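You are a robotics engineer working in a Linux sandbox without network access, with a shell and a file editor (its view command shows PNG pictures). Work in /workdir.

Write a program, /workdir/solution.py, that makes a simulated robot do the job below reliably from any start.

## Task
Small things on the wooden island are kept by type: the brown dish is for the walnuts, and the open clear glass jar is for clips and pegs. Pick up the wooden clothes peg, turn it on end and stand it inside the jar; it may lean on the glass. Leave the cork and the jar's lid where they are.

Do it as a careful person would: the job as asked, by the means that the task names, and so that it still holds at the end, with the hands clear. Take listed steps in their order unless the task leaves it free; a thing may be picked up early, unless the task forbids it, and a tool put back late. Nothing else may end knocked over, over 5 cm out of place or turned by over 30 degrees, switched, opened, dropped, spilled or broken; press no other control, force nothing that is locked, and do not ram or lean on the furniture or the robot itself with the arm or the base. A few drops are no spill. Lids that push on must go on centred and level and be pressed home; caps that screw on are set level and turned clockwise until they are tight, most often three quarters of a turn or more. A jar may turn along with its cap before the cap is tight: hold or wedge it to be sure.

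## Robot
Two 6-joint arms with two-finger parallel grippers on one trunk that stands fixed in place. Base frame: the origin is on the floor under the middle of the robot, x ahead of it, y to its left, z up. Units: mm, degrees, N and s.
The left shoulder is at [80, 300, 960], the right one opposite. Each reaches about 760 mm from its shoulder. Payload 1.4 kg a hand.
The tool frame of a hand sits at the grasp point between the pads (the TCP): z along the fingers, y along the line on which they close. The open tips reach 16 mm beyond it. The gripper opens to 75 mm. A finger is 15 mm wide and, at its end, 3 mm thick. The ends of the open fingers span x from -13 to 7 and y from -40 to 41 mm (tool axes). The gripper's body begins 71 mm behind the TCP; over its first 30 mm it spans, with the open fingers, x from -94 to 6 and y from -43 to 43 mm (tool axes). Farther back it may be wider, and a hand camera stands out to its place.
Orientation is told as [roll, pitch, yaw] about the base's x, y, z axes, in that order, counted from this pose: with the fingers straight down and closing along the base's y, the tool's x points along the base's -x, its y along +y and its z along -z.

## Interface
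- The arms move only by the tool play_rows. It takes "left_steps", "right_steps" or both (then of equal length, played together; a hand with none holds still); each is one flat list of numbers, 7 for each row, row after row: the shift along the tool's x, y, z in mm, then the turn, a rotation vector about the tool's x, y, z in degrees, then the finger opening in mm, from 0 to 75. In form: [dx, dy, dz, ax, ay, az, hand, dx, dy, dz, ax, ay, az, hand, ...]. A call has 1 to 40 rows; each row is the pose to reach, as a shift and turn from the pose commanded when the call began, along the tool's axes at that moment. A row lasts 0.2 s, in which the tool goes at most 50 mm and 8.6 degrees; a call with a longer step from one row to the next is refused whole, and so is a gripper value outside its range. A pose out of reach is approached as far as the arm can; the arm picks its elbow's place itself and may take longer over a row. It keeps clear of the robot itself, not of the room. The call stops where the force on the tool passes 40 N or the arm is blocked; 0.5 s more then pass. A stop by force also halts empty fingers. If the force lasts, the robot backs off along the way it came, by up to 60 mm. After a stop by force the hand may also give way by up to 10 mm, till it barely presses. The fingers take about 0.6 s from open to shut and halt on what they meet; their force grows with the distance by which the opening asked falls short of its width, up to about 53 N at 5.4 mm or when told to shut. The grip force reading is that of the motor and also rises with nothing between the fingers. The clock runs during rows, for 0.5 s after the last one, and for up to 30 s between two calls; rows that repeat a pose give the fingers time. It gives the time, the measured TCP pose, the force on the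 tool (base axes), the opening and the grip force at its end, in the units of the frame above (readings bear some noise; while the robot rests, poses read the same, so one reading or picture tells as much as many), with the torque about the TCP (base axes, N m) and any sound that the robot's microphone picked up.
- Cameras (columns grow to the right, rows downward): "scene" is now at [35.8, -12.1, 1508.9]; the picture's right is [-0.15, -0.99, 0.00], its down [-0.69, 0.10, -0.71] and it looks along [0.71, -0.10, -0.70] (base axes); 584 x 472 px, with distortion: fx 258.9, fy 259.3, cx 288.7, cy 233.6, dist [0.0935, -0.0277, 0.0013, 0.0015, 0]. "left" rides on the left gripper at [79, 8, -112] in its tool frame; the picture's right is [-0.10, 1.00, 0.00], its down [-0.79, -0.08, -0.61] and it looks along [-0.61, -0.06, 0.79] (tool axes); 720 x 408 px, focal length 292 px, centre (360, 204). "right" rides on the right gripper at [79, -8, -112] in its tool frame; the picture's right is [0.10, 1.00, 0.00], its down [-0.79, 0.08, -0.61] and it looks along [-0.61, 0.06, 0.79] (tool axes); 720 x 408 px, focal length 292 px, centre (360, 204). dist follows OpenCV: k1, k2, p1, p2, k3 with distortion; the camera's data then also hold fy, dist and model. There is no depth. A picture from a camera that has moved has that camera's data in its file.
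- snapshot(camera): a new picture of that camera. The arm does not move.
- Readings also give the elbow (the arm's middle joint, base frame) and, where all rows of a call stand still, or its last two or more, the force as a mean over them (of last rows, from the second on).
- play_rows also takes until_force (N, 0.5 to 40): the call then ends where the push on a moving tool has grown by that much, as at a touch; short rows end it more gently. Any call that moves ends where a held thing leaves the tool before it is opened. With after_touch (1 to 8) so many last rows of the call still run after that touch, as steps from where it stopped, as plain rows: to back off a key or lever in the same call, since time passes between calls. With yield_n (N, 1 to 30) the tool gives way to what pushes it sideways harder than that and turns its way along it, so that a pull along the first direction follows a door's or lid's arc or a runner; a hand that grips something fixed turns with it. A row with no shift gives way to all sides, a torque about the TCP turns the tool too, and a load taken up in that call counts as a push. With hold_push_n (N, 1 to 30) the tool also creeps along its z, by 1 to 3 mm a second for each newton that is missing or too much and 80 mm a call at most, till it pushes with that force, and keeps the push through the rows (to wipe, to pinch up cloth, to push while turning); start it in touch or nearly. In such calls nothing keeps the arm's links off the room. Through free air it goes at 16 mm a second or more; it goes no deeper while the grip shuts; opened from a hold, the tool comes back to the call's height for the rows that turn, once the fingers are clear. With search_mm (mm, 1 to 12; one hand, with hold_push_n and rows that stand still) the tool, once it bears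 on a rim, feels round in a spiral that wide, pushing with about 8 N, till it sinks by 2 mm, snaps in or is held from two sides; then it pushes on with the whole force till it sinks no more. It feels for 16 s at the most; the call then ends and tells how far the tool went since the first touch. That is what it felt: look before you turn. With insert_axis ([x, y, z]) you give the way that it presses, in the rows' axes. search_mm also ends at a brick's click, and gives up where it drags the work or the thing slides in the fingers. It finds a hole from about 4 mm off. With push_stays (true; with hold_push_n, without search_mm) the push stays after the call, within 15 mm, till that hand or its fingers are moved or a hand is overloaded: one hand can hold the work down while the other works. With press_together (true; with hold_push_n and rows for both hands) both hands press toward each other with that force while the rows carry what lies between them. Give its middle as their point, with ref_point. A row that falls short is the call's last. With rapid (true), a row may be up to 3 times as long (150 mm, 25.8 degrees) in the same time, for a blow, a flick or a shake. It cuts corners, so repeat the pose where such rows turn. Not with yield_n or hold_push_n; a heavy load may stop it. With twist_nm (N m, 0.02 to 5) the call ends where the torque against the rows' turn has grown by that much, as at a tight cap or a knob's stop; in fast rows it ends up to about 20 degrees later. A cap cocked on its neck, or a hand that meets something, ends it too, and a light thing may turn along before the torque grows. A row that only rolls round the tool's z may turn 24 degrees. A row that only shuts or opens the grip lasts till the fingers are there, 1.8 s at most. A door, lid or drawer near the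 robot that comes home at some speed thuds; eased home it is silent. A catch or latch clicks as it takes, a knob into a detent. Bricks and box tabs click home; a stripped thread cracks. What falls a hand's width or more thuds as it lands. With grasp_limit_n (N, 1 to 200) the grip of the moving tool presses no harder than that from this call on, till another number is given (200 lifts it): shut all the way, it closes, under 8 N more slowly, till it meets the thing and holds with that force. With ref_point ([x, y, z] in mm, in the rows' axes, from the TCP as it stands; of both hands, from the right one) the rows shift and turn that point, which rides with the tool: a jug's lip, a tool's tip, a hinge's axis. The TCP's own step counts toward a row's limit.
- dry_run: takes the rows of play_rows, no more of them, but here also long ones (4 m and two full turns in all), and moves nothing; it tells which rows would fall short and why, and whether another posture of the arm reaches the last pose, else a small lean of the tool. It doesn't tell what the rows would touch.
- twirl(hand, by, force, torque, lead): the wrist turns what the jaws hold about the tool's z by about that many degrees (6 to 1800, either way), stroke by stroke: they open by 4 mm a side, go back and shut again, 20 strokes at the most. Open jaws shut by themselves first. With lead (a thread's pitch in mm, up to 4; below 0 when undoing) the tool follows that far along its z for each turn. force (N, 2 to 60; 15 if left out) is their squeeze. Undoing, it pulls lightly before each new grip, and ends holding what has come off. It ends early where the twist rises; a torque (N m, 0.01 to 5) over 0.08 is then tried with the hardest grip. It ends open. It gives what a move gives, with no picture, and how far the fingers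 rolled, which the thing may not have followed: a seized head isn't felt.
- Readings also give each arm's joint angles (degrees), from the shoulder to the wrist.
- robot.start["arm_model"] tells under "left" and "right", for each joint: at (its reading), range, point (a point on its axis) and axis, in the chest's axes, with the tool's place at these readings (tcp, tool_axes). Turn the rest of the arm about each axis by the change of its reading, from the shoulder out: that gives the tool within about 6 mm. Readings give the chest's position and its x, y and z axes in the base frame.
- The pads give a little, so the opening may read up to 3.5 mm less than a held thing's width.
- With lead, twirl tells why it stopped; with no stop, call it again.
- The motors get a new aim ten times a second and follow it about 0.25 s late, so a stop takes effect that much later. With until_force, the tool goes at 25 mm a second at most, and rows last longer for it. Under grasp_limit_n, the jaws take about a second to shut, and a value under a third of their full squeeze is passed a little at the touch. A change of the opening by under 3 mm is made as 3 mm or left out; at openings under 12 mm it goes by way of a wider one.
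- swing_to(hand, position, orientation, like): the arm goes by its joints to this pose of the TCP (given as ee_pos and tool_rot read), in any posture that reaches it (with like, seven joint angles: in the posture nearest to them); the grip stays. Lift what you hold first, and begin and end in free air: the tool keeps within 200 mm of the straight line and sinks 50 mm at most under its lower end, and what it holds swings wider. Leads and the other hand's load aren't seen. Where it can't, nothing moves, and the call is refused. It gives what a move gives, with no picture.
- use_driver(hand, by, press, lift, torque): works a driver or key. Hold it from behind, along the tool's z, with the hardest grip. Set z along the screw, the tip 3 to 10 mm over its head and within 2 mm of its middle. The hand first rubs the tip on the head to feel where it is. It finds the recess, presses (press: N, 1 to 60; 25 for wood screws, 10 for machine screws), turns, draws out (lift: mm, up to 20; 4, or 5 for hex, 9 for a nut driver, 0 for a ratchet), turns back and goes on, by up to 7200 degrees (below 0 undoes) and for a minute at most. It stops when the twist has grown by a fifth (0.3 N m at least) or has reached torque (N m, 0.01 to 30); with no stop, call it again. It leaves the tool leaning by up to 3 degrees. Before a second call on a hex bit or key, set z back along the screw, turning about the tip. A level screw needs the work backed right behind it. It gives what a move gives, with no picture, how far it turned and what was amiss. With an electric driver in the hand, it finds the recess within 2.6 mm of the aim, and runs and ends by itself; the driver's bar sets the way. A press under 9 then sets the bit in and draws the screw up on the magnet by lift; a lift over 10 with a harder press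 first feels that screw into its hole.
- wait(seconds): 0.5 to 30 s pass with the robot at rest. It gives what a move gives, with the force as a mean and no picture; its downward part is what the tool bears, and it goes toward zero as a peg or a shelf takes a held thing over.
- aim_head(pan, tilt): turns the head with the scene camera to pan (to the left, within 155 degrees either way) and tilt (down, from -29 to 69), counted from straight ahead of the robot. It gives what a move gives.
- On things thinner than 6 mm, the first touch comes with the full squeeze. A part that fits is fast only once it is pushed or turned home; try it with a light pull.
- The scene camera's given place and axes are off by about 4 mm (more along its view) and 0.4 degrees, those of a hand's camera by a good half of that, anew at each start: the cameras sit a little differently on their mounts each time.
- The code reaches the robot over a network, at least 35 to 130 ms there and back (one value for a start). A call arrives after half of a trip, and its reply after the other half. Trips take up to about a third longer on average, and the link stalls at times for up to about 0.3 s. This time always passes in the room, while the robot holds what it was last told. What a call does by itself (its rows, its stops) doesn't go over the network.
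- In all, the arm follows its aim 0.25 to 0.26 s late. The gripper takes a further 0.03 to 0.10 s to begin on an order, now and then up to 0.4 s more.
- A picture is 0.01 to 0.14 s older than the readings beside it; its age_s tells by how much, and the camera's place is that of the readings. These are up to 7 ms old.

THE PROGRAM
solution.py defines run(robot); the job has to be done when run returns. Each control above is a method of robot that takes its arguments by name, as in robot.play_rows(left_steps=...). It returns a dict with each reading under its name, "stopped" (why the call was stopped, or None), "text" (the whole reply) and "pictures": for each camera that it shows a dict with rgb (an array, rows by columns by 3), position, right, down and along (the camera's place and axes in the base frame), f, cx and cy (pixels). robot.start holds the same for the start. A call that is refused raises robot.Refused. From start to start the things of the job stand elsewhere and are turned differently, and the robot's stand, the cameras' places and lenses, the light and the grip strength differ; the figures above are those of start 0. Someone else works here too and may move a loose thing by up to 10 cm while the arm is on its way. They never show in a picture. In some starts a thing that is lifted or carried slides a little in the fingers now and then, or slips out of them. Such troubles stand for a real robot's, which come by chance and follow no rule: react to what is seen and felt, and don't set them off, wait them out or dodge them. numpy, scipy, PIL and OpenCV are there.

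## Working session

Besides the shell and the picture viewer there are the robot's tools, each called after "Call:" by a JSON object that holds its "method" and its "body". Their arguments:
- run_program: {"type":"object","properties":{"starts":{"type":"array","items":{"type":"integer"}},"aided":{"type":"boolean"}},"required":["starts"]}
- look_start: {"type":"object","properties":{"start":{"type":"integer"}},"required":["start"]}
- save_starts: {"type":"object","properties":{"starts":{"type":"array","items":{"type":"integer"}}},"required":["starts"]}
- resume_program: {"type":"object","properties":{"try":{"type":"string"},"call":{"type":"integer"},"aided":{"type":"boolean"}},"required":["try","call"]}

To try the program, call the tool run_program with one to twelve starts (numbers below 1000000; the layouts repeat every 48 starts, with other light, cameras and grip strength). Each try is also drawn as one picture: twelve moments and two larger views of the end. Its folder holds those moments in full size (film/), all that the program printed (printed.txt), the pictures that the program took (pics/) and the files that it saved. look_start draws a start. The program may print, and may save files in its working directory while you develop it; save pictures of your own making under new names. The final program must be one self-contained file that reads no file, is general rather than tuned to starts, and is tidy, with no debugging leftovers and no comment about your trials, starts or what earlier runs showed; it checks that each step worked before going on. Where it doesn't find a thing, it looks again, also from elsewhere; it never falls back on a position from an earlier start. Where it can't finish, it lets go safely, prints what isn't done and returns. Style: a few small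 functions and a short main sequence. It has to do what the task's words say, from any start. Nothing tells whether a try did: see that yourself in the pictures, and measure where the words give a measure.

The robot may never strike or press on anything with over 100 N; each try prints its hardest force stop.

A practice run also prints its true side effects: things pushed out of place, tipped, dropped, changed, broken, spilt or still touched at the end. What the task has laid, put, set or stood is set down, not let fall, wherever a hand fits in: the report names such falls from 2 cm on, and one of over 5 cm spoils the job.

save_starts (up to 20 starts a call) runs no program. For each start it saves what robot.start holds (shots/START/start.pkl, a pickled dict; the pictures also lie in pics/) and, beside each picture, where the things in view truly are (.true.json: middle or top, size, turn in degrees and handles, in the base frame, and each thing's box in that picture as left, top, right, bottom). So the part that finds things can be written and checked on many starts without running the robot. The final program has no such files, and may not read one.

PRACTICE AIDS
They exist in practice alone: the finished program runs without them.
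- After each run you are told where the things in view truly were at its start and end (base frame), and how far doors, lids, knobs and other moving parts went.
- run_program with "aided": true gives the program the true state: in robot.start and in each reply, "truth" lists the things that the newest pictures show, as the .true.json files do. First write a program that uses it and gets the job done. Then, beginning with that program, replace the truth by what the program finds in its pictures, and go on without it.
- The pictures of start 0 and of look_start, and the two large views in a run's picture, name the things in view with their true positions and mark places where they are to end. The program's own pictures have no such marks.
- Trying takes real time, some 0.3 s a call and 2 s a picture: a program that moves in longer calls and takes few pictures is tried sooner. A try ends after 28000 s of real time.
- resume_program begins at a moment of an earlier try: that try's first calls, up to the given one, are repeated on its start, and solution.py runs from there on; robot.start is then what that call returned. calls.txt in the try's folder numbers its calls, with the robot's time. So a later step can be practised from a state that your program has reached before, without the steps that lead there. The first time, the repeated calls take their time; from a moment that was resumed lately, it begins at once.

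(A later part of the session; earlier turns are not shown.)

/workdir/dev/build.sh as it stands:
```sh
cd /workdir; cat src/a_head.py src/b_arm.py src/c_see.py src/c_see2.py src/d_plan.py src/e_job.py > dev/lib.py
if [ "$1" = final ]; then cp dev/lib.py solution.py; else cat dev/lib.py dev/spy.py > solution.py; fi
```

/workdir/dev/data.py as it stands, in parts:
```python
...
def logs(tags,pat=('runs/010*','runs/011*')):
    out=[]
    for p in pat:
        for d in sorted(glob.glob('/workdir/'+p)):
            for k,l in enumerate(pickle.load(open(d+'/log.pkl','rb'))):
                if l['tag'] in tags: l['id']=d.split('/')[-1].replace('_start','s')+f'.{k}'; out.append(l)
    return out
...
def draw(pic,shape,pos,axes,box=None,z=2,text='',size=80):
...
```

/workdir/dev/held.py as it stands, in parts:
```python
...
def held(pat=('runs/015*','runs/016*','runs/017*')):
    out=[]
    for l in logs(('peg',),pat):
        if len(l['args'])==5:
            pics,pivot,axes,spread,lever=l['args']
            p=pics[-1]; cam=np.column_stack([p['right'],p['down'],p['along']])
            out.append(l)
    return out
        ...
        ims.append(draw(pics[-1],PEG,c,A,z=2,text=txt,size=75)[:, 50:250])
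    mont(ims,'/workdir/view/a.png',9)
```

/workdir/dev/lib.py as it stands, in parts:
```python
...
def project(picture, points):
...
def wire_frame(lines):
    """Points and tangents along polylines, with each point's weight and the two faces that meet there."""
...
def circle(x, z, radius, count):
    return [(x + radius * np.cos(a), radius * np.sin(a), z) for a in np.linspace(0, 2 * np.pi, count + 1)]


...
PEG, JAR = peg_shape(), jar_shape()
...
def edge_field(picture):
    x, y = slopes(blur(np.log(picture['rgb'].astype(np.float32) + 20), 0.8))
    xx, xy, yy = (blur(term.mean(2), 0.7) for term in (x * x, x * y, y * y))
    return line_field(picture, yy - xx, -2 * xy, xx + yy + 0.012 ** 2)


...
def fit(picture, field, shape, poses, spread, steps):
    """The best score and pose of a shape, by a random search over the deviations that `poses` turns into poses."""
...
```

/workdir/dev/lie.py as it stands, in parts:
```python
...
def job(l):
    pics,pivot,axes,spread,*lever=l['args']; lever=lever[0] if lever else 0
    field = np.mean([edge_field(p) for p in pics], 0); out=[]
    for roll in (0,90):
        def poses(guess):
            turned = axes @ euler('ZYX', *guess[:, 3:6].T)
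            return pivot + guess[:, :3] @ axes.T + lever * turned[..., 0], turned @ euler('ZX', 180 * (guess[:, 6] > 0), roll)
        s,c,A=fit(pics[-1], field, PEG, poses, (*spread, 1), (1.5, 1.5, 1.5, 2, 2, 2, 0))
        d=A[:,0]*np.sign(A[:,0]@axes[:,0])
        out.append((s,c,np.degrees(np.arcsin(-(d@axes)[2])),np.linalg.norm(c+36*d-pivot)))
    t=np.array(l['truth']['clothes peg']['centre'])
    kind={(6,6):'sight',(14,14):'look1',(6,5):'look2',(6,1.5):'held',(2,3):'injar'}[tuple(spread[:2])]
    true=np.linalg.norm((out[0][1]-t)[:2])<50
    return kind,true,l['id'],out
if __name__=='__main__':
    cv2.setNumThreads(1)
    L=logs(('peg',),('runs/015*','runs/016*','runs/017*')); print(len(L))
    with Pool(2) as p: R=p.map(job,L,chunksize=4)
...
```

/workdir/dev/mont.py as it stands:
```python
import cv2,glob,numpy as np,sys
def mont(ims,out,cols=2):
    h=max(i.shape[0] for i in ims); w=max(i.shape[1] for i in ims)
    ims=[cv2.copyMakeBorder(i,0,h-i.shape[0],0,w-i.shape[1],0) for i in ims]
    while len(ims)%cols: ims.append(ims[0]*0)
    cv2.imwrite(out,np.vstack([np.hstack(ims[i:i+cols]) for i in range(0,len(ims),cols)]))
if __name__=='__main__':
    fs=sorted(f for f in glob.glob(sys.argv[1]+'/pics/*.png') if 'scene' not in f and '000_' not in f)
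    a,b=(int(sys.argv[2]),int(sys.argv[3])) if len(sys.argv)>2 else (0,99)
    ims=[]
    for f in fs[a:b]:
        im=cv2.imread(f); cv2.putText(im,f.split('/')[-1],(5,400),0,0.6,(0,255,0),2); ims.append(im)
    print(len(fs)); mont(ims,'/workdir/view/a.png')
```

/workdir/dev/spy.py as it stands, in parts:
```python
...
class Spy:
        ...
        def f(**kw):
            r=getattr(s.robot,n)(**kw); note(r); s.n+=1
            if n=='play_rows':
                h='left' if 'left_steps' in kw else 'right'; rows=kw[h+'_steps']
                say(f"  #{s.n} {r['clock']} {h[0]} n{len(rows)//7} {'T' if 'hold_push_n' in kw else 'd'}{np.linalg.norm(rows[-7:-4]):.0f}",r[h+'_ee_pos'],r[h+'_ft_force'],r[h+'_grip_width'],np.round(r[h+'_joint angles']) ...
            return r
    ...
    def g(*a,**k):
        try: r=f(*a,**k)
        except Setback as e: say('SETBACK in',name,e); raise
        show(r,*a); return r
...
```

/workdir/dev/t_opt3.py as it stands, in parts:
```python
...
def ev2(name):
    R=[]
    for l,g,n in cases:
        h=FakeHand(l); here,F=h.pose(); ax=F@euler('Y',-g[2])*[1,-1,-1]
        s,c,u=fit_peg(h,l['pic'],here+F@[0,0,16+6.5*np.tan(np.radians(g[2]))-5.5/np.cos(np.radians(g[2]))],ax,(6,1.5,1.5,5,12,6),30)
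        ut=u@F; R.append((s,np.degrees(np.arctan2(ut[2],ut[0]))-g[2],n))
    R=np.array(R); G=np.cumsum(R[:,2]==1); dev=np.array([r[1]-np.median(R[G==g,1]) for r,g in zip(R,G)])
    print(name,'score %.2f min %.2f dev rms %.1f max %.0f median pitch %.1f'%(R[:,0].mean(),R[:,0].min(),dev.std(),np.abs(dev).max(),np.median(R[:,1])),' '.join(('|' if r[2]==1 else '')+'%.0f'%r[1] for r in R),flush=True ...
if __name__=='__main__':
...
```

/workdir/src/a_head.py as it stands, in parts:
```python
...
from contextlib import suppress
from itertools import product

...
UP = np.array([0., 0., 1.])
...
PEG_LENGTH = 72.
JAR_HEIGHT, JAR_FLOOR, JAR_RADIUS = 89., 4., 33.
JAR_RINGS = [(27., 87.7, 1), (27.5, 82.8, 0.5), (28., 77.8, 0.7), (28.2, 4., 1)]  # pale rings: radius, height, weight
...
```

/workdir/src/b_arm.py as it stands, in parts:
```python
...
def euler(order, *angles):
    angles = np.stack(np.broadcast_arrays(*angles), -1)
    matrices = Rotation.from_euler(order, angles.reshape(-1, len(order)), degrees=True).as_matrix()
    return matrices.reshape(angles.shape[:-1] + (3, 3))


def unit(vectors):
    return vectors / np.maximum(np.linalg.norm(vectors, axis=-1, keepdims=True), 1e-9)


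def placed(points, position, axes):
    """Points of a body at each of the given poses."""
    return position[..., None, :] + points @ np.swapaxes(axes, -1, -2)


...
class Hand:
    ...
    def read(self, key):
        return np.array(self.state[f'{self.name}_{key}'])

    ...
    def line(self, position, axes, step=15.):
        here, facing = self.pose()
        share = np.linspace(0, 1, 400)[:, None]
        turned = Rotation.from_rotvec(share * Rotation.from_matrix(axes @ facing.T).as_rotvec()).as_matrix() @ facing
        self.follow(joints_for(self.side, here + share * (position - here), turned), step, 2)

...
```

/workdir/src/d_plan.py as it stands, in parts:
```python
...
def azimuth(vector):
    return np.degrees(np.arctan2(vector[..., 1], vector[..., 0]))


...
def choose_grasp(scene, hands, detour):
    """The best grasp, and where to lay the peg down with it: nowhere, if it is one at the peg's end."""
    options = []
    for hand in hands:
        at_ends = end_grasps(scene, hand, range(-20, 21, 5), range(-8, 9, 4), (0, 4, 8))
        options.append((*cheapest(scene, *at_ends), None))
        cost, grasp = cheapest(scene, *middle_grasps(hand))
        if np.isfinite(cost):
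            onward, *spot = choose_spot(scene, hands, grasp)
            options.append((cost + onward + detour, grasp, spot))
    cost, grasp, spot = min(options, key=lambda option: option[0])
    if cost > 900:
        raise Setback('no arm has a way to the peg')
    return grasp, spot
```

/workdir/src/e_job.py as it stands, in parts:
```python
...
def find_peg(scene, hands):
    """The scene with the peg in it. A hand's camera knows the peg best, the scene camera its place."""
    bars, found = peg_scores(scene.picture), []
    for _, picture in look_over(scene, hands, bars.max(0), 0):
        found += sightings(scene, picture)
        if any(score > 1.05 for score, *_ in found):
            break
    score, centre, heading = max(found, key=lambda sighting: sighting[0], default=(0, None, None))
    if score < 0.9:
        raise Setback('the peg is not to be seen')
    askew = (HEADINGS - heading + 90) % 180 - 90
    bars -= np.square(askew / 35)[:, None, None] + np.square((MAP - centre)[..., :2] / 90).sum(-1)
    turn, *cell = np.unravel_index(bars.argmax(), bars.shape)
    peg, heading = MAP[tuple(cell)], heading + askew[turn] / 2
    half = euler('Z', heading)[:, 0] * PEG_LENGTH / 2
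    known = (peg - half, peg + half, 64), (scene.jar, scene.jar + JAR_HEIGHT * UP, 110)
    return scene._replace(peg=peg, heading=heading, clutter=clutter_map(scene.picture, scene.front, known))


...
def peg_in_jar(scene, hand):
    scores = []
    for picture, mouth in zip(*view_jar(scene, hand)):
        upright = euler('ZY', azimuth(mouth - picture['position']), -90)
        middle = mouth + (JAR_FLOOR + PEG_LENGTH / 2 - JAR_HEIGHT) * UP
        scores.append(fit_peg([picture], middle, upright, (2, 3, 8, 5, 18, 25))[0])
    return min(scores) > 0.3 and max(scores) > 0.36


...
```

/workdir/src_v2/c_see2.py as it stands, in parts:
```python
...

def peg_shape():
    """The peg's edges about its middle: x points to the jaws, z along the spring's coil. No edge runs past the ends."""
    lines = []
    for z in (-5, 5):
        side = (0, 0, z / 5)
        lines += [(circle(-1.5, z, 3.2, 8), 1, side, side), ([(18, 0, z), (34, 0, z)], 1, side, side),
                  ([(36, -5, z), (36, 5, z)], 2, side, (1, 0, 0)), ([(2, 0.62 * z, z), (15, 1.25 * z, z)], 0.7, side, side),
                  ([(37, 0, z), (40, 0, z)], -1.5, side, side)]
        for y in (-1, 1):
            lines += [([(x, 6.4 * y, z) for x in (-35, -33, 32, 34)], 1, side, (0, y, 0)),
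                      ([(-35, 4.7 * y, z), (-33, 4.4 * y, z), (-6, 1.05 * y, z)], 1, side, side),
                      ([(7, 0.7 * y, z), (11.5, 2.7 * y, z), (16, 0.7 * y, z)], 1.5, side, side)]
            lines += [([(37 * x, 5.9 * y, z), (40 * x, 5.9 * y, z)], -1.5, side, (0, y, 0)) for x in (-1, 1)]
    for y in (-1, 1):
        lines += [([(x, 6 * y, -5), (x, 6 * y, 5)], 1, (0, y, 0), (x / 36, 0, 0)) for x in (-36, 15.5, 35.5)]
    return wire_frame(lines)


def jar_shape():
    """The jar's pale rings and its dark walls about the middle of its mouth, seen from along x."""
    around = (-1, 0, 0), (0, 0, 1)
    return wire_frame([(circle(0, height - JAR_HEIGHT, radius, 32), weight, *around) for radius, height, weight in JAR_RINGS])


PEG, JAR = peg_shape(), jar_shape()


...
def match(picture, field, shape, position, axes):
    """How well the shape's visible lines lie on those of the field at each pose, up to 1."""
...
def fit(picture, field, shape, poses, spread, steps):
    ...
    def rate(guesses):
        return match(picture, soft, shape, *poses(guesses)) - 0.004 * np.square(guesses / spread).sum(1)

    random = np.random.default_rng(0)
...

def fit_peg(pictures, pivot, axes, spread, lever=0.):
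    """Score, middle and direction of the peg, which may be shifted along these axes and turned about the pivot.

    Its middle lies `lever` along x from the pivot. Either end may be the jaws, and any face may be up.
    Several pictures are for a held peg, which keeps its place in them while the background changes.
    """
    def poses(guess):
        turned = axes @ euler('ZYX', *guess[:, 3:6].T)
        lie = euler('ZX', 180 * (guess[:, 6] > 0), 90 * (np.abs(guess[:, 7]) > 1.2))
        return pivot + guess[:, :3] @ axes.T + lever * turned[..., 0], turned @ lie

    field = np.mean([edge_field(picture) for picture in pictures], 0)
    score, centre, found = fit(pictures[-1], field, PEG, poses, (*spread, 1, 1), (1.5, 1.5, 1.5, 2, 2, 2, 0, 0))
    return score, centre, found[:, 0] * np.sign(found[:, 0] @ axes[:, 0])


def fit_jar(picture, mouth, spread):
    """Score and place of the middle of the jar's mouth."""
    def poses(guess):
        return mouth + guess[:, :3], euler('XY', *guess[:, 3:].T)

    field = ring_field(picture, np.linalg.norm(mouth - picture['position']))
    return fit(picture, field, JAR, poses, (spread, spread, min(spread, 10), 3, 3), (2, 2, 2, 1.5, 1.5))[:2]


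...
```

```bash
cd /workdir/dev; cat > held2.py <<'E'
from held import *
ims=[]
for l in held():
    if l['id'] not in ('017s16.15','016s12.15','016s9.18'): continue
    pics,pivot,axes,spread,lever=l['args']
    field = np.mean([edge_field(p) for p in pics], 0)
    row=[]
    for pitch in range(-4,34,4):
        ax=axes@euler('Y',pitch)
        def poses(guess):
            turned = ax @ euler('ZYX', guess[:,3],0*guess[:,4],guess[:,5])
            return pivot + guess[:, :3] @ ax.T + lever * turned[..., 0], turned @ euler('Z', 180 * (guess[:, 6] > 0))
        s,c,A=fit(pics[-1], field, PEG, poses, (*spread, 1), (1.5, 1.5, 1.5, 2, 2, 2, 0))
        d=A[:,0]*np.sign(A[:,0]@axes[:,0]); row.append(f"p{pitch}:{s:.2f} L{np.linalg.norm(c+36*d-pivot):.0f} h{((c-pivot)@ax)[2]:.0f}")
        if pitch in (4,12,24):
            q=dict(pics[0],rgb=np.uint8(np.clip(pics[0]['rgb']*1.6,0,255)),**{k:pics[-1][k] for k in ('position','right','down','along')})
            ims.append(draw(q,PEG,c,A,z=3,text=row[-1],size=85)[:, 160:360])
    print(l['id'],*row,sep=' | ')
mont(ims,'/workdir/view/a.png',9)
E
python held2.py
```

```text
016s12.15 | p-4:0.40 L60 h0 | p0:0.40 L60 h-1 | p4:0.40 L55 h0 | p8:0.48 L59 h-3 | p12:0.51 L60 h-1 | p16:0.51 L60 h-1 | p20:0.46 L60 h0 | p24:0.44 L68 h-1 | p28:0.43 L62 h-1 | p32:0.46 L77 h0
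016s9.18 | p-4:0.38 L64 h-5 | p0:0.44 L66 h-4 | p4:0.50 L67 h-3 | p8:0.51 L67 h0 | p12:0.45 L65 h-2 | p16:0.46 L65 h-2 | p20:0.47 L66 h-1 | p24:0.49 L83 h-0 | p28:0.49 L67 h-1 | p32:0.49 L67 h2
017s16.15 | p-4:0.32 L59 h-2 | p0:0.34 L58 h-3 | p4:0.36 L58 h-3 | p8:0.42 L59 h-5 | p12:0.47 L59 h-2 | p16:0.46 L59 h-0 | p20:0.47 L64 h-2 | p24:0.49 L66 h-1 | p28:0.47 L68 h-0 | p32:0.45 L70 h-1
```

View /workdir/view/a.png

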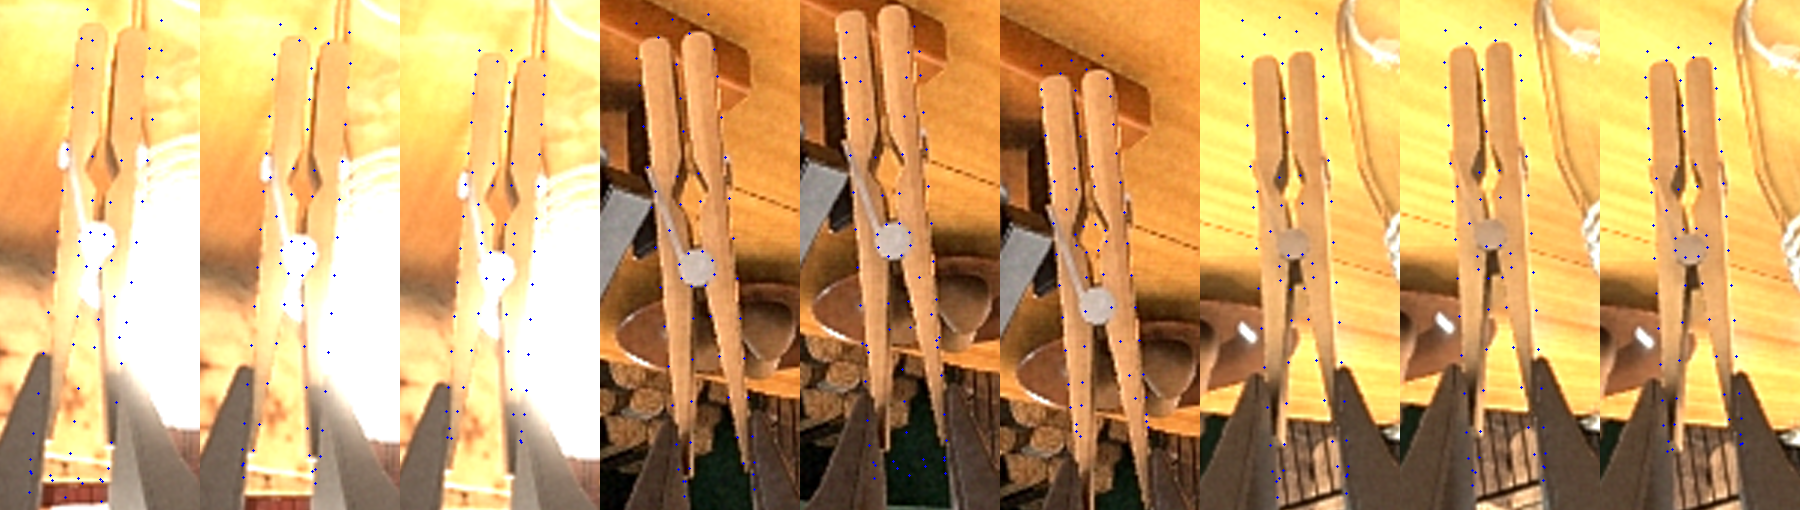

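```bash
cd /workdir/dev; cat > avg.py <<'E'
from data import *
from multiprocessing import Pool
S=14
X,Y=np.meshgrid(np.arange(-42,42,1/S),np.arange(-10,10,1/S))
def job(l):
    pics,pivot,axes,spread,*lever=l['args']; lever=lever[0] if lever else 0
    field = np.mean([edge_field(p) for p in pics], 0)
    def poses(guess):
        turned = axes @ euler('ZYX', *guess[:, 3:6].T)
        return pivot + guess[:, :3] @ axes.T + lever * turned[..., 0], turned @ euler('Z', 180 * (guess[:, 6] > 0))
    s,c,A=fit(pics[-1], field, PEG, poses, (*spread, 1), (1.5, 1.5, 1.5, 2, 2, 2, 0))
    up=np.sign((pics[-1]['position']-c)@A[:,2])
    P=placed(np.stack([X,Y,0*X+5*up],-1).reshape(-1,3),c,A).reshape(*X.shape,3)
    im=cv2.remap(pics[-1]['rgb'].astype(np.float32),project(pics[-1],P),None,cv2.INTER_CUBIC)
    return s,lever,A[:,0]@axes[:,0]>0,im,(pics[-1]['position']-c)@A
if __name__=='__main__':
    cv2.setNumThreads(1)
    L=[l for l in logs(('peg',),('runs/015*','runs/016*','runs/017*')) if tuple(l['args'][3][:2]) in ((6,5),(6,1.5)) and l['out'][0]>0.55]
    with Pool(2) as p: R=p.map(job,L)
    rows=[]
    for lever in (0,30):
      for j in (True,False):
        r=[x for x in R if x[1]==lever and x[2]==j and abs(x[4][0])<0.6*abs(x[4][2])]; print(lever,j,len(r),np.mean([x[4] for x in r],0))
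        im=np.mean([x[3]/x[3].mean() for x in r],0); im=np.uint8(np.clip((im-0.2)*150,0,255))[...,::-1].copy()
        for q in PEG.points[PEG.points[:,2]>4]: cv2.circle(im,(int((q[0]+42)*S),int((q[1]+10)*S)),2,(255,0,0),-1)
        for x in range(-40,41,10): cv2.putText(im,str(x),(int((x+42)*S),12),0,0.4,(0,0,0),1); cv2.line(im,(int((x+42)*S),0),(int((x+42)*S),25),(0,0,0))
        rows.append(im)
    cv2.imwrite('/workdir/view/a.png',np.vstack(rows))
E
OMP_NUM_THREADS=1 OPENBLAS_NUM_THREADS=1 python avg.py
```

```text
0 True 15 [ -4.34  -2.47 179.1 ]
0 False 14 [ -0.97  -4.54 178.9 ]
30 True 14 [-23.25   0.49 148.75]
30 False 9 [ 37.27  -0.66 147.48]
```

View /workdir/view/a.png

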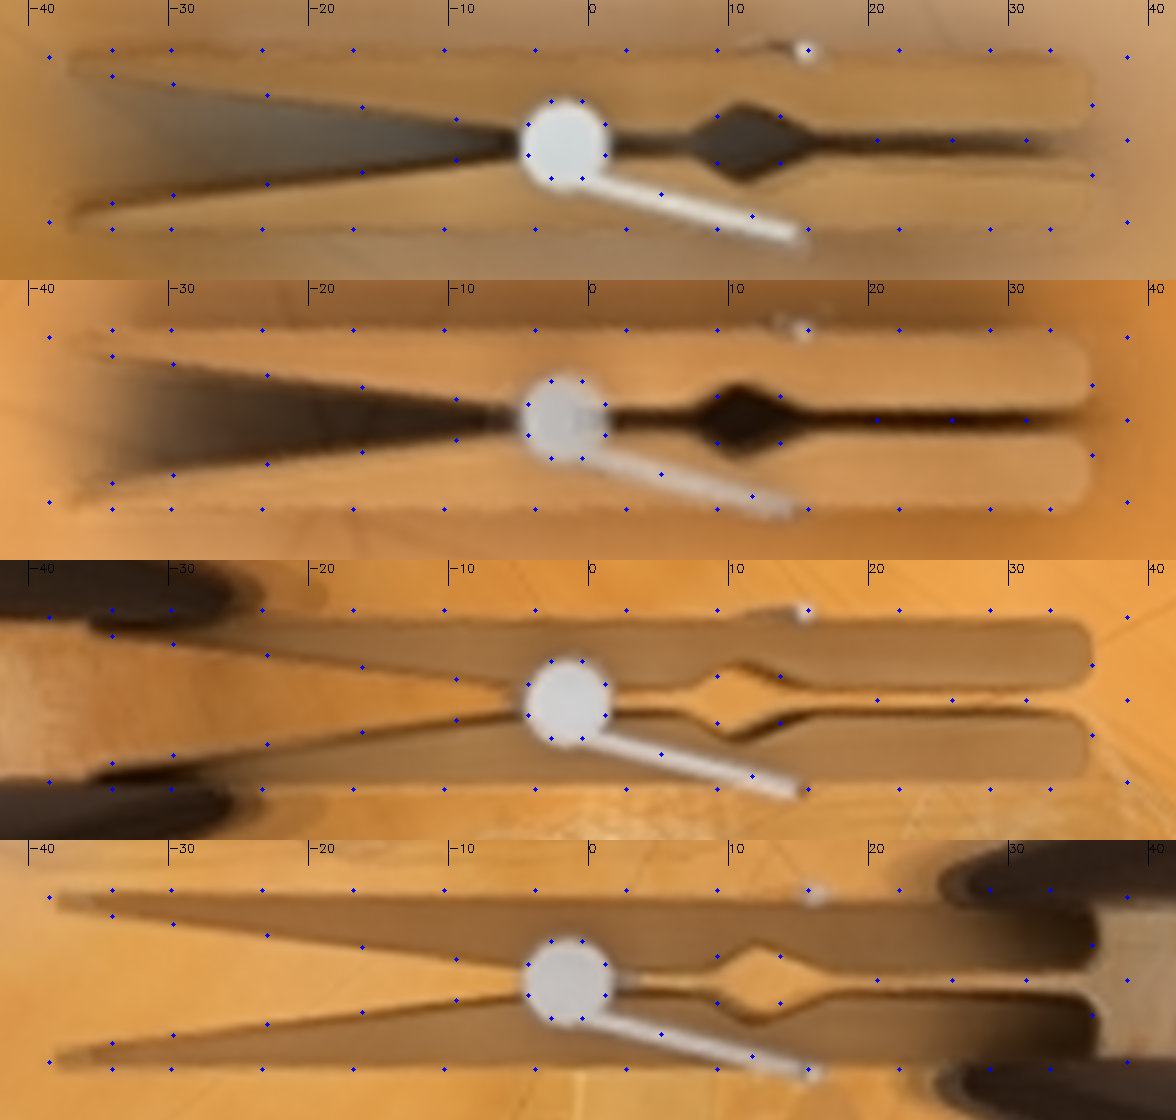

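```bash
cd /workdir/dev; cat > var.py <<'E'
from data import *
from multiprocessing import Pool
def shape(w=5.9,cz=5.6,k=2,h=5):
    lines = []
    for z in (-h, h):
        s=z/h; side = (0, 0, s)
        lines += [(circle(-1.6, cz*s, 3.1, 8), k, side, side), ([(18, 0, z), (34, 0, z)], 1, side, side),
                  ([(36, -5, z), (36, 5, z)], 2*k, side, (1, 0, 0)), ([(2, 3.4*s, cz*s), (14, 6.2*s, cz*s)], 1, side, side),
                  ([(37.5, 0, z), (40, 0, z)], -1.5, side, side)]
        for y in (-1, 1):
            lines += [([(x, w * y, z) for x in (-36, -34, 32, 34)], 1, side, (0, y, 0)),
                      ([(-36, 5 * y, z), (-34, 4.7 * y, z), (-6, 1 * y, z)], 1, side, side),
                      ([(7, 0.7 * y, z), (11.3, 2.7 * y, z), (16, 0.7 * y, z)], 1.5*k**0.5, side, side)]
            lines += [([(37.5 * x, 5.5 * y, z), (40 * x, 5.5 * y, z)], -1.5*k**0.5, side, (0, y, 0)) for x in (-1, 1)]
    for y in (-1, 1):
        lines += [([(x, 6 * y, -5), (x, 6 * y, 5)], 1, (0, y, 0), (x / 36, 0, 0)) for x in (-36, 15.5, 35.5)]
    return wire_frame(lines)
V={'old':PEG,'k1':shape(k=1),'k2':shape(),'k3':shape(k=3),'k2c5':shape(cz=5),'k2h4':shape(cz=5,h=4.4),'k2w6.1':shape(w=6.1)}
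def job(a):
    l,name=a
    pics,pivot,axes,spread,*lever=l['args']; lever=lever[0] if lever else 0
    field = np.mean([edge_field(p) for p in pics], 0)
    def poses(guess):
        turned = axes @ euler('ZYX', *guess[:, 3:6].T)
        return pivot + guess[:, :3] @ axes.T + lever * turned[..., 0], turned @ euler('Z', 180 * (guess[:, 6] > 0))
    s,c,A=fit(pics[-1], field, V[name], poses, (*spread, 1), (1.5, 1.5, 1.5, 2, 2, 2, 0))
    d=A[:,0]*np.sign(A[:,0]@axes[:,0])
    return s,A[:,0]@d>0,np.degrees(np.arcsin(-(d@axes)[2])),np.linalg.norm(c+36*d-pivot),np.degrees(np.arcsin(-d[2]))-l['truth']['clothes peg']['tilt']
if __name__=='__main__':
    cv2.setNumThreads(1)
    L=[l for l in logs(('peg',),('runs/015*','runs/016*','runs/017*')) if tuple(l['args'][3][:2])==(6,1.5)]
    hard=[i for i,l in enumerate(L) if l['id'] in ('017s16.15','016s12.15','016s9.18','016s11.24')]
    easy=[i for i in range(len(L)) if i not in hard]
    with Pool(2) as p:
        for name in sys.argv[1:] or V:
            R=np.array(p.map(job,[(l,name) for l in L]),float); E=R[easy]
            print(name,'score %.2f min %.2f'%(R[:,0].mean(),R[:,0].min()),*['%s p %.1f+-%.1f L %.1f+-%.1f bias %.1f+-%.1f |'%(n,*[f(E[E[:,1]==j,c]) for c in (2,3,4) for f in (np.mean,np.std)]) for j,n in ((1,'jaws'),(0,'tail'))],R[hard][:,2:4].round().astype(int).tolist())
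E
OMP_NUM_THREADS=1 OPENBLAS_NUM_THREADS=1 python var.py
```

```text
old score 0.60 min 0.48 jaws p 2.1+-2.5 L 65.0+-1.8 bias 1.4+-1.9 | tail p 7.6+-2.3 L 66.1+-1.6 bias 7.3+-4.6 | [[33, 66], [12, 60], [6, 67], [13, 59]]
k1 score 0.62 min 0.51 jaws p 2.0+-2.5 L 64.9+-1.6 bias 1.3+-1.9 | tail p 7.6+-2.4 L 65.9+-1.5 bias 7.3+-3.6 | [[35, 66], [12, 59], [6, 66], [23, 64]]
k2 score 0.64 min 0.49 jaws p 1.6+-2.6 L 65.0+-1.7 bias 0.9+-2.5 | tail p 7.4+-2.5 L 65.8+-1.6 bias 7.1+-3.4 | [[35, 66], [11, 60], [6, 66], [22, 64]]
k3 score 0.65 min 0.49 jaws p 1.5+-2.7 L 64.9+-1.7 bias 0.9+-2.4 | tail p 5.9+-5.8 L 65.9+-1.5 bias 5.6+-6.4 | [[35, 65], [11, 59], [5, 66], [21, 64]]
k2c5 score 0.63 min 0.50 jaws p 1.8+-2.7 L 65.1+-1.7 bias 1.1+-2.3 | tail p 5.9+-5.8 L 66.0+-1.4 bias 5.5+-6.3 | [[35, 65], [11, 60], [6, 67], [13, 59]]
k2h4 score 0.64 min 0.50 jaws p 1.2+-2.5 L 65.1+-1.7 bias 0.6+-2.2 | tail p 5.7+-5.7 L 66.0+-1.5 bias 5.4+-6.3 | [[34, 66], [11, 59], [5, 66], [12, 59]]
k2w6.1 score 0.63 min 0.49 jaws p 1.6+-2.6 L 65.0+-1.6 bias 1.0+-2.2 | tail p 7.7+-2.5 L 65.8+-1.6 bias 7.4+-3.6 | [[36, 66], [11, 60], [6, 66], [22, 64]]
```

```bash
cd /workdir; python - <<'E'
p='src/c_see2.py'; s=open(p).read()
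a=s.index('def peg_shape'); b=s.index('PEG, JAR =')
s=s[:a]+'''def peg_shape():
    """The peg's edges about its middle: x points to the jaws, z along the spring. No edge runs past the ends."""
    lines = []
    for up in (-1, 1):
        z, side = 5 * up, (0, 0, up)
        coil, wire = circle(-1.6, 5.6 * up, 3.1, 8), np.array([(2, 3.4, 5.6), (14, 6.2, 5.6)]) * [1, up, up]
        lines += [(coil, 2, side, side), (wire, 1, side, side), ([(18, 0, z), (34, 0, z)], 1, side, side),
                  ([(36, -5, z), (36, 5, z)], 4, side, (1, 0, 0)), ([(37.5, 0, z), (40, 0, z)], -1.5, side, side)]
        for y in (-1, 1):
            flank = (0, y, 0)
            lines += [([(x, 5.9 * y, z) for x in (-36, -34, 32, 34)], 1, side, flank),
                      ([(-36, 5 * y, z), (-34, 4.7 * y, z), (-6, y, z)], 1, side, side),
                      ([(7, 0.7 * y, z), (11.3, 2.7 * y, z), (16, 0.7 * y, z)], 2, side, side)]
            lines += [([(end * x, 5.5 * y, z) for x in (37, 38, 40)], -1.5, side, flank) for end in (-1, 1)]
    for y in (-1, 1):
        lines += [([(x, 6 * y, -5), (x, 6 * y, 5)], 1, (0, y, 0), (x / 36, 0, 0)) for x in (-36, 15.5, 35.5)]
    return wire_frame(lines)


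def jar_shape():
    """The jar's pale rings about the middle of its mouth; the glass hides none of them."""
    return wire_frame([(circle(0, height - JAR_HEIGHT, radius, 32), weight, (-1, 0, 0), UP)
                       for radius, height, weight in JAR_RINGS])


'''+s[b:]
a=s.index('def fit_peg'); b=s.index('def fit_jar')
s=s[:a]+'''def fit_peg(pictures, pivot, axes, spread, lever=0., doubt=0.1):
    """Score, middle and direction of the peg, which may be shifted along these axes and turned about the pivot.

    Its middle lies `lever` along x from the pivot, and either end may be the jaws. Seen on its plain back it
    has few edges and fits more easily, so that score is docked by `doubt`. Several pictures are for a held
    peg, which keeps its place in them while the background changes.
    """
    def poses(roll, guess):
        turned = axes @ euler('ZYX', *guess[:, 3:6].T)
        centre = pivot + guess[:, :3] @ axes.T + lever * turned[..., 0]
        return centre, turned @ euler('ZX', 180 * (guess[:, 6] > 0), roll)

    field, fits = np.mean([edge_field(picture) for picture in pictures], 0), []
    for roll, docked in ((0, 0), (90, doubt)):
        score, centre, found = fit(pictures[-1], field, PEG, partial(poses, roll), (*spread, 1), PEG_STEPS)
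        fits.append((score - docked, centre, found[:, 0] * np.sign(found[:, 0] @ axes[:, 0])))
    return max(fits, key=itemgetter(0))


'''+s[b:]
s=s.replace("PEG, JAR = peg_shape(), jar_shape()","PEG, JAR = peg_shape(), jar_shape()\nPEG_STEPS, JAR_STEPS = (1.5, 1.5, 1.5, 2, 2, 2, 0), (2, 2, 2, 1.5, 1.5)")
s=s.replace("(spread, spread, min(spread, 10), 3, 3), (2, 2, 2, 1.5, 1.5))","(spread, spread, min(spread, 10), 3, 3), JAR_STEPS)")
open(p,'w').write(s)
p='src/a_head.py'; s=open(p).read()
s=s.replace("from itertools import product","from functools import partial\nfrom itertools import product\nfrom operator import itemgetter")
open(p,'w').write(s)
p='src/e_job.py'; s=open(p).read()
s=s.replace("key=lambda sighting: sighting[0]","key=itemgetter(0)").replace("(2, 3, 8, 5, 18, 25))[0]","(2, 3, 8, 5, 18, 25), doubt=0)[0]")
open(p,'w').write(s)
p='src/d_plan.py'; s=open(p).read()
s=s.replace("key=lambda option: option[0]","key=itemgetter(0)")
open(p,'w').write(s)
E
sh dev/build.sh; cd dev; OMP_NUM_THREADS=1 OPENBLAS_NUM_THREADS=1 python var.py old; OMP_NUM_THREADS=1 OPENBLAS_NUM_THREADS=1 python lie.py | grep -v "^01"
```

```text
old score 0.63 min 0.49 jaws p 1.7+-2.6 L 65.0+-1.7 bias 1.0+-2.3 | tail p 5.0+-5.2 L 65.9+-1.5 bias 4.7+-6.2 | [[35, 66], [11, 60], [5, 66], [22, 64]]
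347
sight True 61 side [0.42 0.43 0.52 0.61 0.63] flat [0.43 0.52 0.57 0.58] diff [-0.1  -0.09 -0.09 -0.08 -0.08]
sight False 85 side [0.17 0.18 0.3  0.45 0.52] flat [0.16 0.32 0.48 0.52] diff [-0.23 -0.22 -0.21 -0.2  -0.2 ]
look1 True 58 side [0.41 0.46 0.61 0.67 0.69] flat [0.35 0.57 0.66 0.67] diff [-0.07 -0.07 -0.07 -0.06 -0.06]
look1 False 1 side [0.15 0.15 0.15 0.15 0.15] flat [0.38 0.38 0.38 0.38] diff [-0.23]
look2 True 48 side [0.29 0.47 0.61 0.7  0.72] flat [0.35 0.54 0.63 0.66] diff [-0.07 -0.06 -0.03 -0.03 -0.02]
look2 False 5 side [0.06 0.06 0.1  0.12 0.12] flat [0.09 0.13 0.26 0.27] diff [-0.21 -0.13 -0.02 -0.01  0.01]
held True 27 side [0.49 0.54 0.63 0.71 0.73] flat [0.49 0.55 0.6  0.61] diff [-0.06  0.01  0.01  0.02  0.03]
injar True 51 side [0.32 0.32 0.41 0.51 0.55] flat [0.36 0.46 0.55 0.6 ] diff [-0.19 -0.1  -0.09 -0.08 -0.08]
injar False 11 side [0.21 0.21 0.32 0.38 0.39] flat [0.18 0.26 0.33 0.36] diff [-0.04 -0.02 -0.02  0.03  0.04]
```

```bash
cd /workdir/dev; cat > injar.py <<'E'
from data import *
from multiprocessing import Pool
import var
def bar(w=5.9,h=5,inner=True):
    lines=[]
    for up in (-1,1):
        z,side=h*up,(0,0,up)
        if inner: lines+=[([(5,0,z),(34,0,z)],1,side,side)]
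        for y in (-1,1):
            lines+=[([(-35,w*y,z),(35,w*y,z)],1,side,(0,y,0))]
            if inner: lines+=[([(-36, 5 * y, z), (-6, y, z)], 1, side, side)]
    return wire_frame(lines)
V={'peg':PEG,'bar':bar(inner=False),'barV':bar()}
def job(a):
    l,name=a
    pic=l['args'][0]; mouth=l['out'][1]
    axes = euler('ZY', azimuth(mouth - pic['position']), -90)
    floor=mouth+(JAR_FLOOR-JAR_HEIGHT)*UP
    def poses(g):
        def disc(v,r): n=np.linalg.norm(v,axis=1,keepdims=True); return v*np.minimum(1,r/n)
        foot=floor+np.c_[disc(g[:,:2],23),g[:,4]+2]
        top=np.c_[disc(g[:,2:4],23),0*g[:,0]]+floor+64*UP
        x=unit(top-foot); y=unit(np.cross(axes[:,2],x)); A=np.stack([x,y,np.cross(x,y)],-1)
        return foot+36*x, A@euler('XZ',g[:,5],180*(g[:,6]>0))
    s,c,A=fit(pic,edge_field(pic),V[name],poses,(15,15,15,15,2,40,1),(2,2,2,2,1,5,0))
    return s,c,A
def cases(pat):
    out=[]
    for l in logs(('jar',),pat):
        if l['args'][2]==12 and l['out'][0]>0.3:
            t=l['truth']; c=np.array(t['clothes peg']['centre']); 
            l['in']=np.linalg.norm((c-t['goal']['top'])[:2])<25 and c[2]<970; out.append(l)
    return out
if __name__=='__main__':
    cv2.setNumThreads(1)
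    L=cases(('runs/015*','runs/016*','runs/017*')); I=np.array([l['in'] for l in L]); print(len(L),I.sum())
    with Pool(2) as p:
        for name in V:
            R=p.map(job,[(l,name) for l in L]); s=np.array([r[0] for r in R])
            print(name,'in',np.sort(s[I])[:8],np.median(s[I]),'empty',np.sort(s[~I])[-8:],np.median(s[~I]))
            if name=='barV':
                ks=list(np.where(I)[0][np.argsort(s[I])[:6]])+list(np.where(~I)[0][np.argsort(-s[~I])[:6]])
                mont([draw(L[k]['args'][0],V[name],R[k][1],R[k][2],z=2,size=70,text=f"{L[k]['id']} {s[k]:.2f}") for k in ks],'/workdir/view/a.png',6)
E
OMP_NUM_THREADS=1 OPENBLAS_NUM_THREADS=1 python injar.py
```

```text
115 51
peg in [0.33 0.35 0.36 0.36 0.36 0.37 0.38 0.38] 0.43194955324761675 empty [0.44 0.44 0.45 0.45 0.45 0.46 0.47 0.51] 0.3725053421219158
bar in [0.38 0.42 0.42 0.42 0.43 0.43 0.43 0.44] 0.5077683163071852 empty [0.42 0.42 0.43 0.44 0.44 0.44 0.48 0.6 ] 0.36028693669091727
barV in [0.42 0.42 0.43 0.45 0.45 0.46 0.46 0.46] 0.5365709734232753 empty [0.49 0.49 0.5  0.51 0.52 0.52 0.52 0.64] 0.43126439519126647
```

View /workdir/view/a.png

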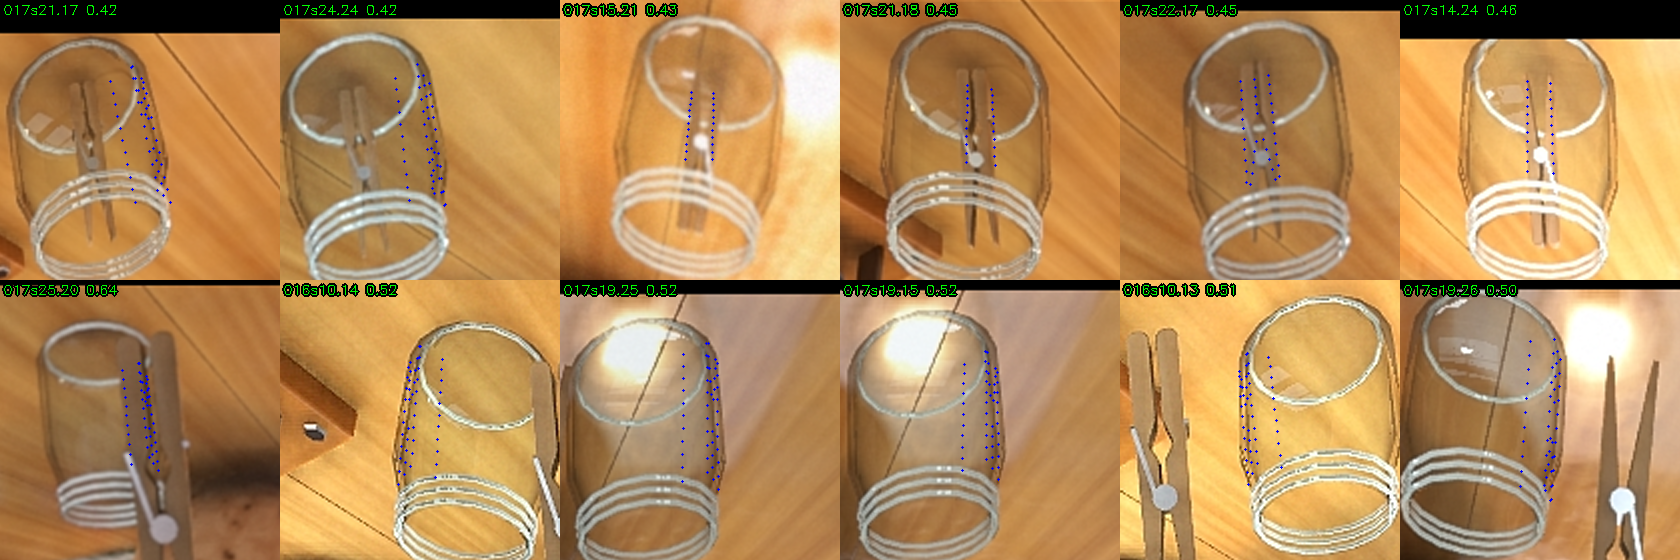

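```bash
cd /workdir/dev; cat > injar2.py <<'E'
from injar import *
def job(a):
    l,name,roll=a
    pic=l['args'][0]; mouth=l['out'][1]
    axes = euler('ZY', azimuth(mouth - pic['position']), -90)
    pivot=mouth + (JAR_FLOOR + PEG_LENGTH / 2 - JAR_HEIGHT) * UP
    def poses(guess):
        turned = axes @ euler('ZYX', *guess[:, 3:6].T)
        return pivot + guess[:, :3] @ axes.T, turned @ euler('ZX', 180 * (guess[:, 6] > 0), roll)
    return fit(pic,edge_field(pic),V[name],poses,(2,3,8,5,18,25,1),PEG_STEPS)[0]
if __name__=='__main__':
    cv2.setNumThreads(1)
    L=cases(('runs/015*','runs/016*','runs/017*')); L=[l for l in L if l['in'] or l['truth']['clothes peg']['centre'][2]<970 or not l['id'].startswith(('017s25','016s11'))]
    I=np.array([l['in'] for l in L]); print(len(L),I.sum())
    with Pool(2) as p:
        for name,roll in (('peg',90),('bar',0),('barV',0)):
            s=np.array(p.map(job,[(l,name,roll) for l in L]))
            pairs=[(i,i+1) for i in range(len(L)-1) if L[i]['id'].split('.')[0]==L[i+1]['id'].split('.')[0] and int(L[i]['id'].split('.')[1])+1==int(L[i+1]['id'].split('.')[1])]
            m=np.array([(s[a]+s[b])/2 for a,b in pairs]); J=np.array([I[a] for a,b in pairs])
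            print(name,roll,'in',np.sort(s[I])[:5],np.median(s[I]).round(2),'empty',np.sort(s[~I])[-5:],np.median(s[~I]).round(2),'pairs',np.sort(m[J])[:4],np.sort(m[~J])[-4:])
E
OMP_NUM_THREADS=1 OPENBLAS_NUM_THREADS=1 python injar2.py
```

```text
110 51
peg 90 in [0.36 0.36 0.37 0.38 0.38] 0.46 empty [0.39 0.4  0.4  0.41 0.46] 0.28 pairs [0.37 0.38 0.38 0.4 ] [0.36 0.38 0.39 0.4 ]
bar 0 in [0.37 0.39 0.4  0.41 0.41] 0.51 empty [0.48 0.5  0.5  0.5  0.51] 0.39 pairs [0.39 0.4  0.44 0.45] [0.46 0.47 0.49 0.51]
barV 0 in [0.4  0.4  0.43 0.43 0.44] 0.53 empty [0.51 0.51 0.51 0.51 0.52] 0.4 pairs [0.42 0.43 0.43 0.45] [0.49 0.49 0.51 0.51]
```

```bash
cd /workdir/dev; cat > injar3.py <<'E'
from injar import *
def job(a):
    l,name,roll,rings=a
    pic=l['args'][0]; mouth=l['out'][1]
    axes = euler('ZY', azimuth(mouth - pic['position']), -90)
    pivot=mouth + (JAR_FLOOR + PEG_LENGTH / 2 - JAR_HEIGHT) * UP
    inside=np.zeros_like(pic['free'])
    box=placed(np.array(list(product((-36,36),(-20,20),(-15,15))),float),pivot,axes)
    cv2.fillConvexPoly(inside,cv2.convexHull(np.int32(project(pic,box))),1)
    if rings:
        for r,h,_ in JAR_RINGS: cv2.polylines(inside,[np.int32(project(pic,mouth+np.array(circle(0,h-JAR_HEIGHT,r,32))))],False,0,5)
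    pic=dict(pic,free=inside*pic['free'])
    def poses(guess):
        turned = axes @ euler('ZYX', *guess[:, 3:6].T)
        return pivot + guess[:, :3] @ axes.T, turned @ euler('ZX', 180 * (guess[:, 6] > 0), roll)
    return fit(pic,edge_field(pic),V[name],poses,(2,5,8,8,18,25,1),PEG_STEPS)
if __name__=='__main__':
    cv2.setNumThreads(1)
    L=cases(('runs/015*','runs/016*','runs/017*')); L=[l for l in L if l['in'] or l['truth']['clothes peg']['centre'][2]<970 or not l['id'].startswith(('017s25','016s11'))]
    I=np.array([l['in'] for l in L]); print(len(L),I.sum())
    with Pool(2) as p:
        for name,roll,rings in (('peg',0,0),('peg',90,0),('peg',90,1),('peg',0,1)):
            R=p.map(job,[(l,name,roll,rings) for l in L]); s=np.array([r[0] for r in R])
            pairs=[(i,i+1) for i in range(len(L)-1) if L[i]['id'].split('.')[0]==L[i+1]['id'].split('.')[0] and int(L[i]['id'].split('.')[1])+1==int(L[i+1]['id'].split('.')[1])]
            m=np.array([(s[a]+s[b])/2 for a,b in pairs]); J=np.array([I[a] for a,b in pairs])
            print(name,roll,rings,'in',np.sort(s[I])[:5],np.median(s[I]).round(2),'empty',np.sort(s[~I])[-5:],np.median(s[~I]).round(2),'pairs',np.sort(m[J])[:4],np.sort(m[~J])[-4:])
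        ks=list(np.where(I)[0][np.argsort(s[I])[:6]])+list(np.where(~I)[0][np.argsort(-s[~I])[:6]])
        mont([draw(L[k]['args'][0],V[name],R[k][1],R[k][2],z=2,size=70,text=f"{L[k]['id']} {s[k]:.2f}") for k in ks],'/workdir/view/a.png',6)
E
OMP_NUM_THREADS=1 OPENBLAS_NUM_THREADS=1 python injar3.py
```

```text
110 51
peg 0 0 in [0.32 0.32 0.33 0.33 0.33] 0.42 empty [0.41 0.43 0.43 0.46 0.53] 0.33 pairs [0.33 0.34 0.34 0.35] [0.4  0.4  0.44 0.45]
peg 90 0 in [0.35 0.37 0.37 0.38 0.38] 0.46 empty [0.41 0.41 0.41 0.43 0.44] 0.3 pairs [0.37 0.38 0.39 0.4 ] [0.37 0.37 0.39 0.41]
peg 90 1 in [0.39 0.4  0.4  0.41 0.43] 0.48 empty [0.4  0.41 0.42 0.42 0.42] 0.28 pairs [0.4  0.43 0.44 0.45] [0.37 0.38 0.38 0.41]
peg 0 1 in [0.36 0.38 0.38 0.39 0.39] 0.46 empty [0.38 0.38 0.39 0.41 0.52] 0.3 pairs [0.38 0.41 0.43 0.43] [0.36 0.37 0.37 0.44]
```

View /workdir/view/a.png

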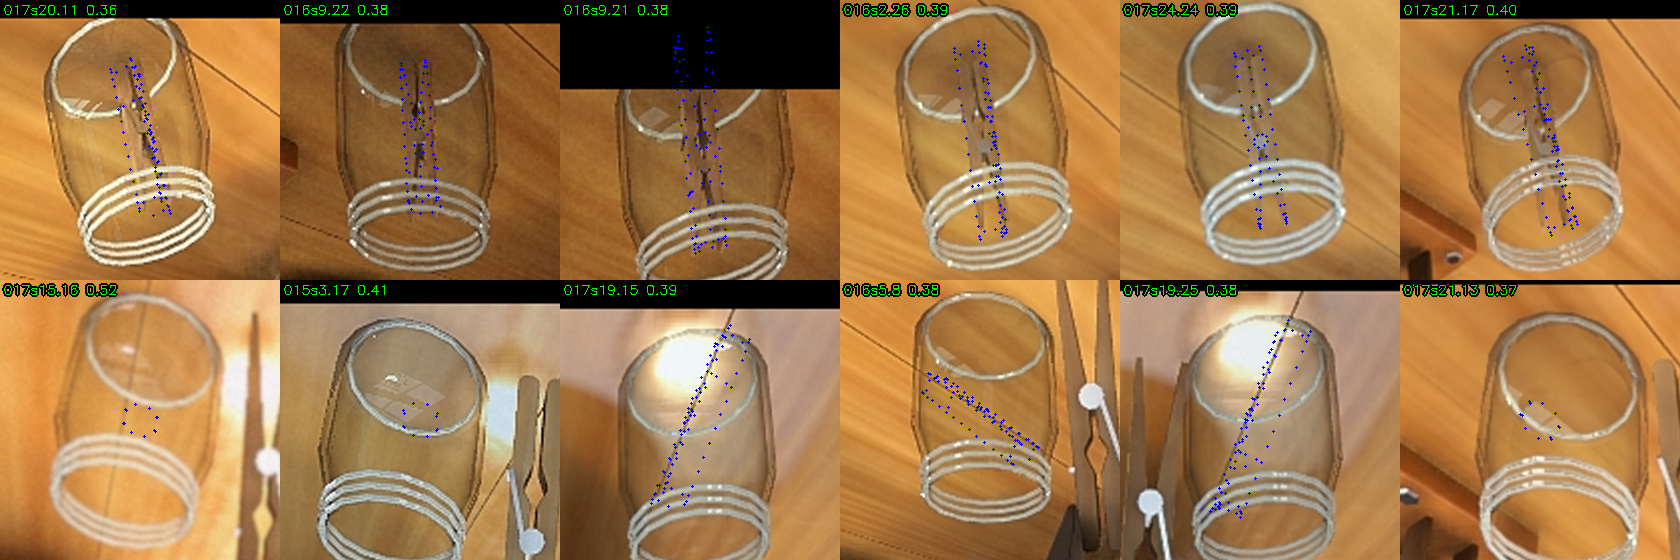

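```bash
cd /workdir; python - <<'E'
p='src/c_see2.py'; s=open(p).read()
s=s.replace("""        return match(picture, soft, shape, *poses(guesses)) - 0.004 * np.square(guesses / spread).sum(1)
""","""        squares = np.square(guesses / spread)
        return match(picture, soft, shape, *poses(guesses)) - 0.004 * squares.sum(1) - (squares > 9).any(1)
""")
open(p,'w').write(s)
E
sh dev/build.sh; cd dev; sed -i 's/(2,5,8,8,18,25,1)/(2,3.5,5,4,10,15,1)/; s/    pic=dict(pic,free=inside\*pic\[.free.\])/    if rings: pic=dict(pic,free=inside*pic["free"])/' injar3.py;  OMP_NUM_THREADS=1 OPENBLAS_NUM_THREADS=1 python injar3.py
```

```text
110 51
peg 0 0 in [0.24 0.27 0.3  0.31 0.31] 0.37 empty [0.18 0.19 0.21 0.25 0.27] 0.14 pairs [0.28 0.29 0.31 0.31] [0.17 0.17 0.21 0.21]
peg 90 0 in [0.31 0.34 0.34 0.34 0.34] 0.42 empty [0.24 0.26 0.27 0.3  0.32] 0.09 pairs [0.34 0.34 0.36 0.37] [0.22 0.22 0.24 0.28]
peg 90 1 in [0.35 0.35 0.39 0.39 0.39] 0.45 empty [0.26 0.28 0.34 0.35 0.37] 0.15 pairs [0.37 0.4  0.4  0.41] [0.26 0.27 0.27 0.31]
peg 0 1 in [0.29 0.34 0.34 0.36 0.36] 0.42 empty [0.23 0.24 0.24 0.25 0.31] 0.14 pairs [0.32 0.37 0.38 0.38] [0.2  0.22 0.23 0.25]
```

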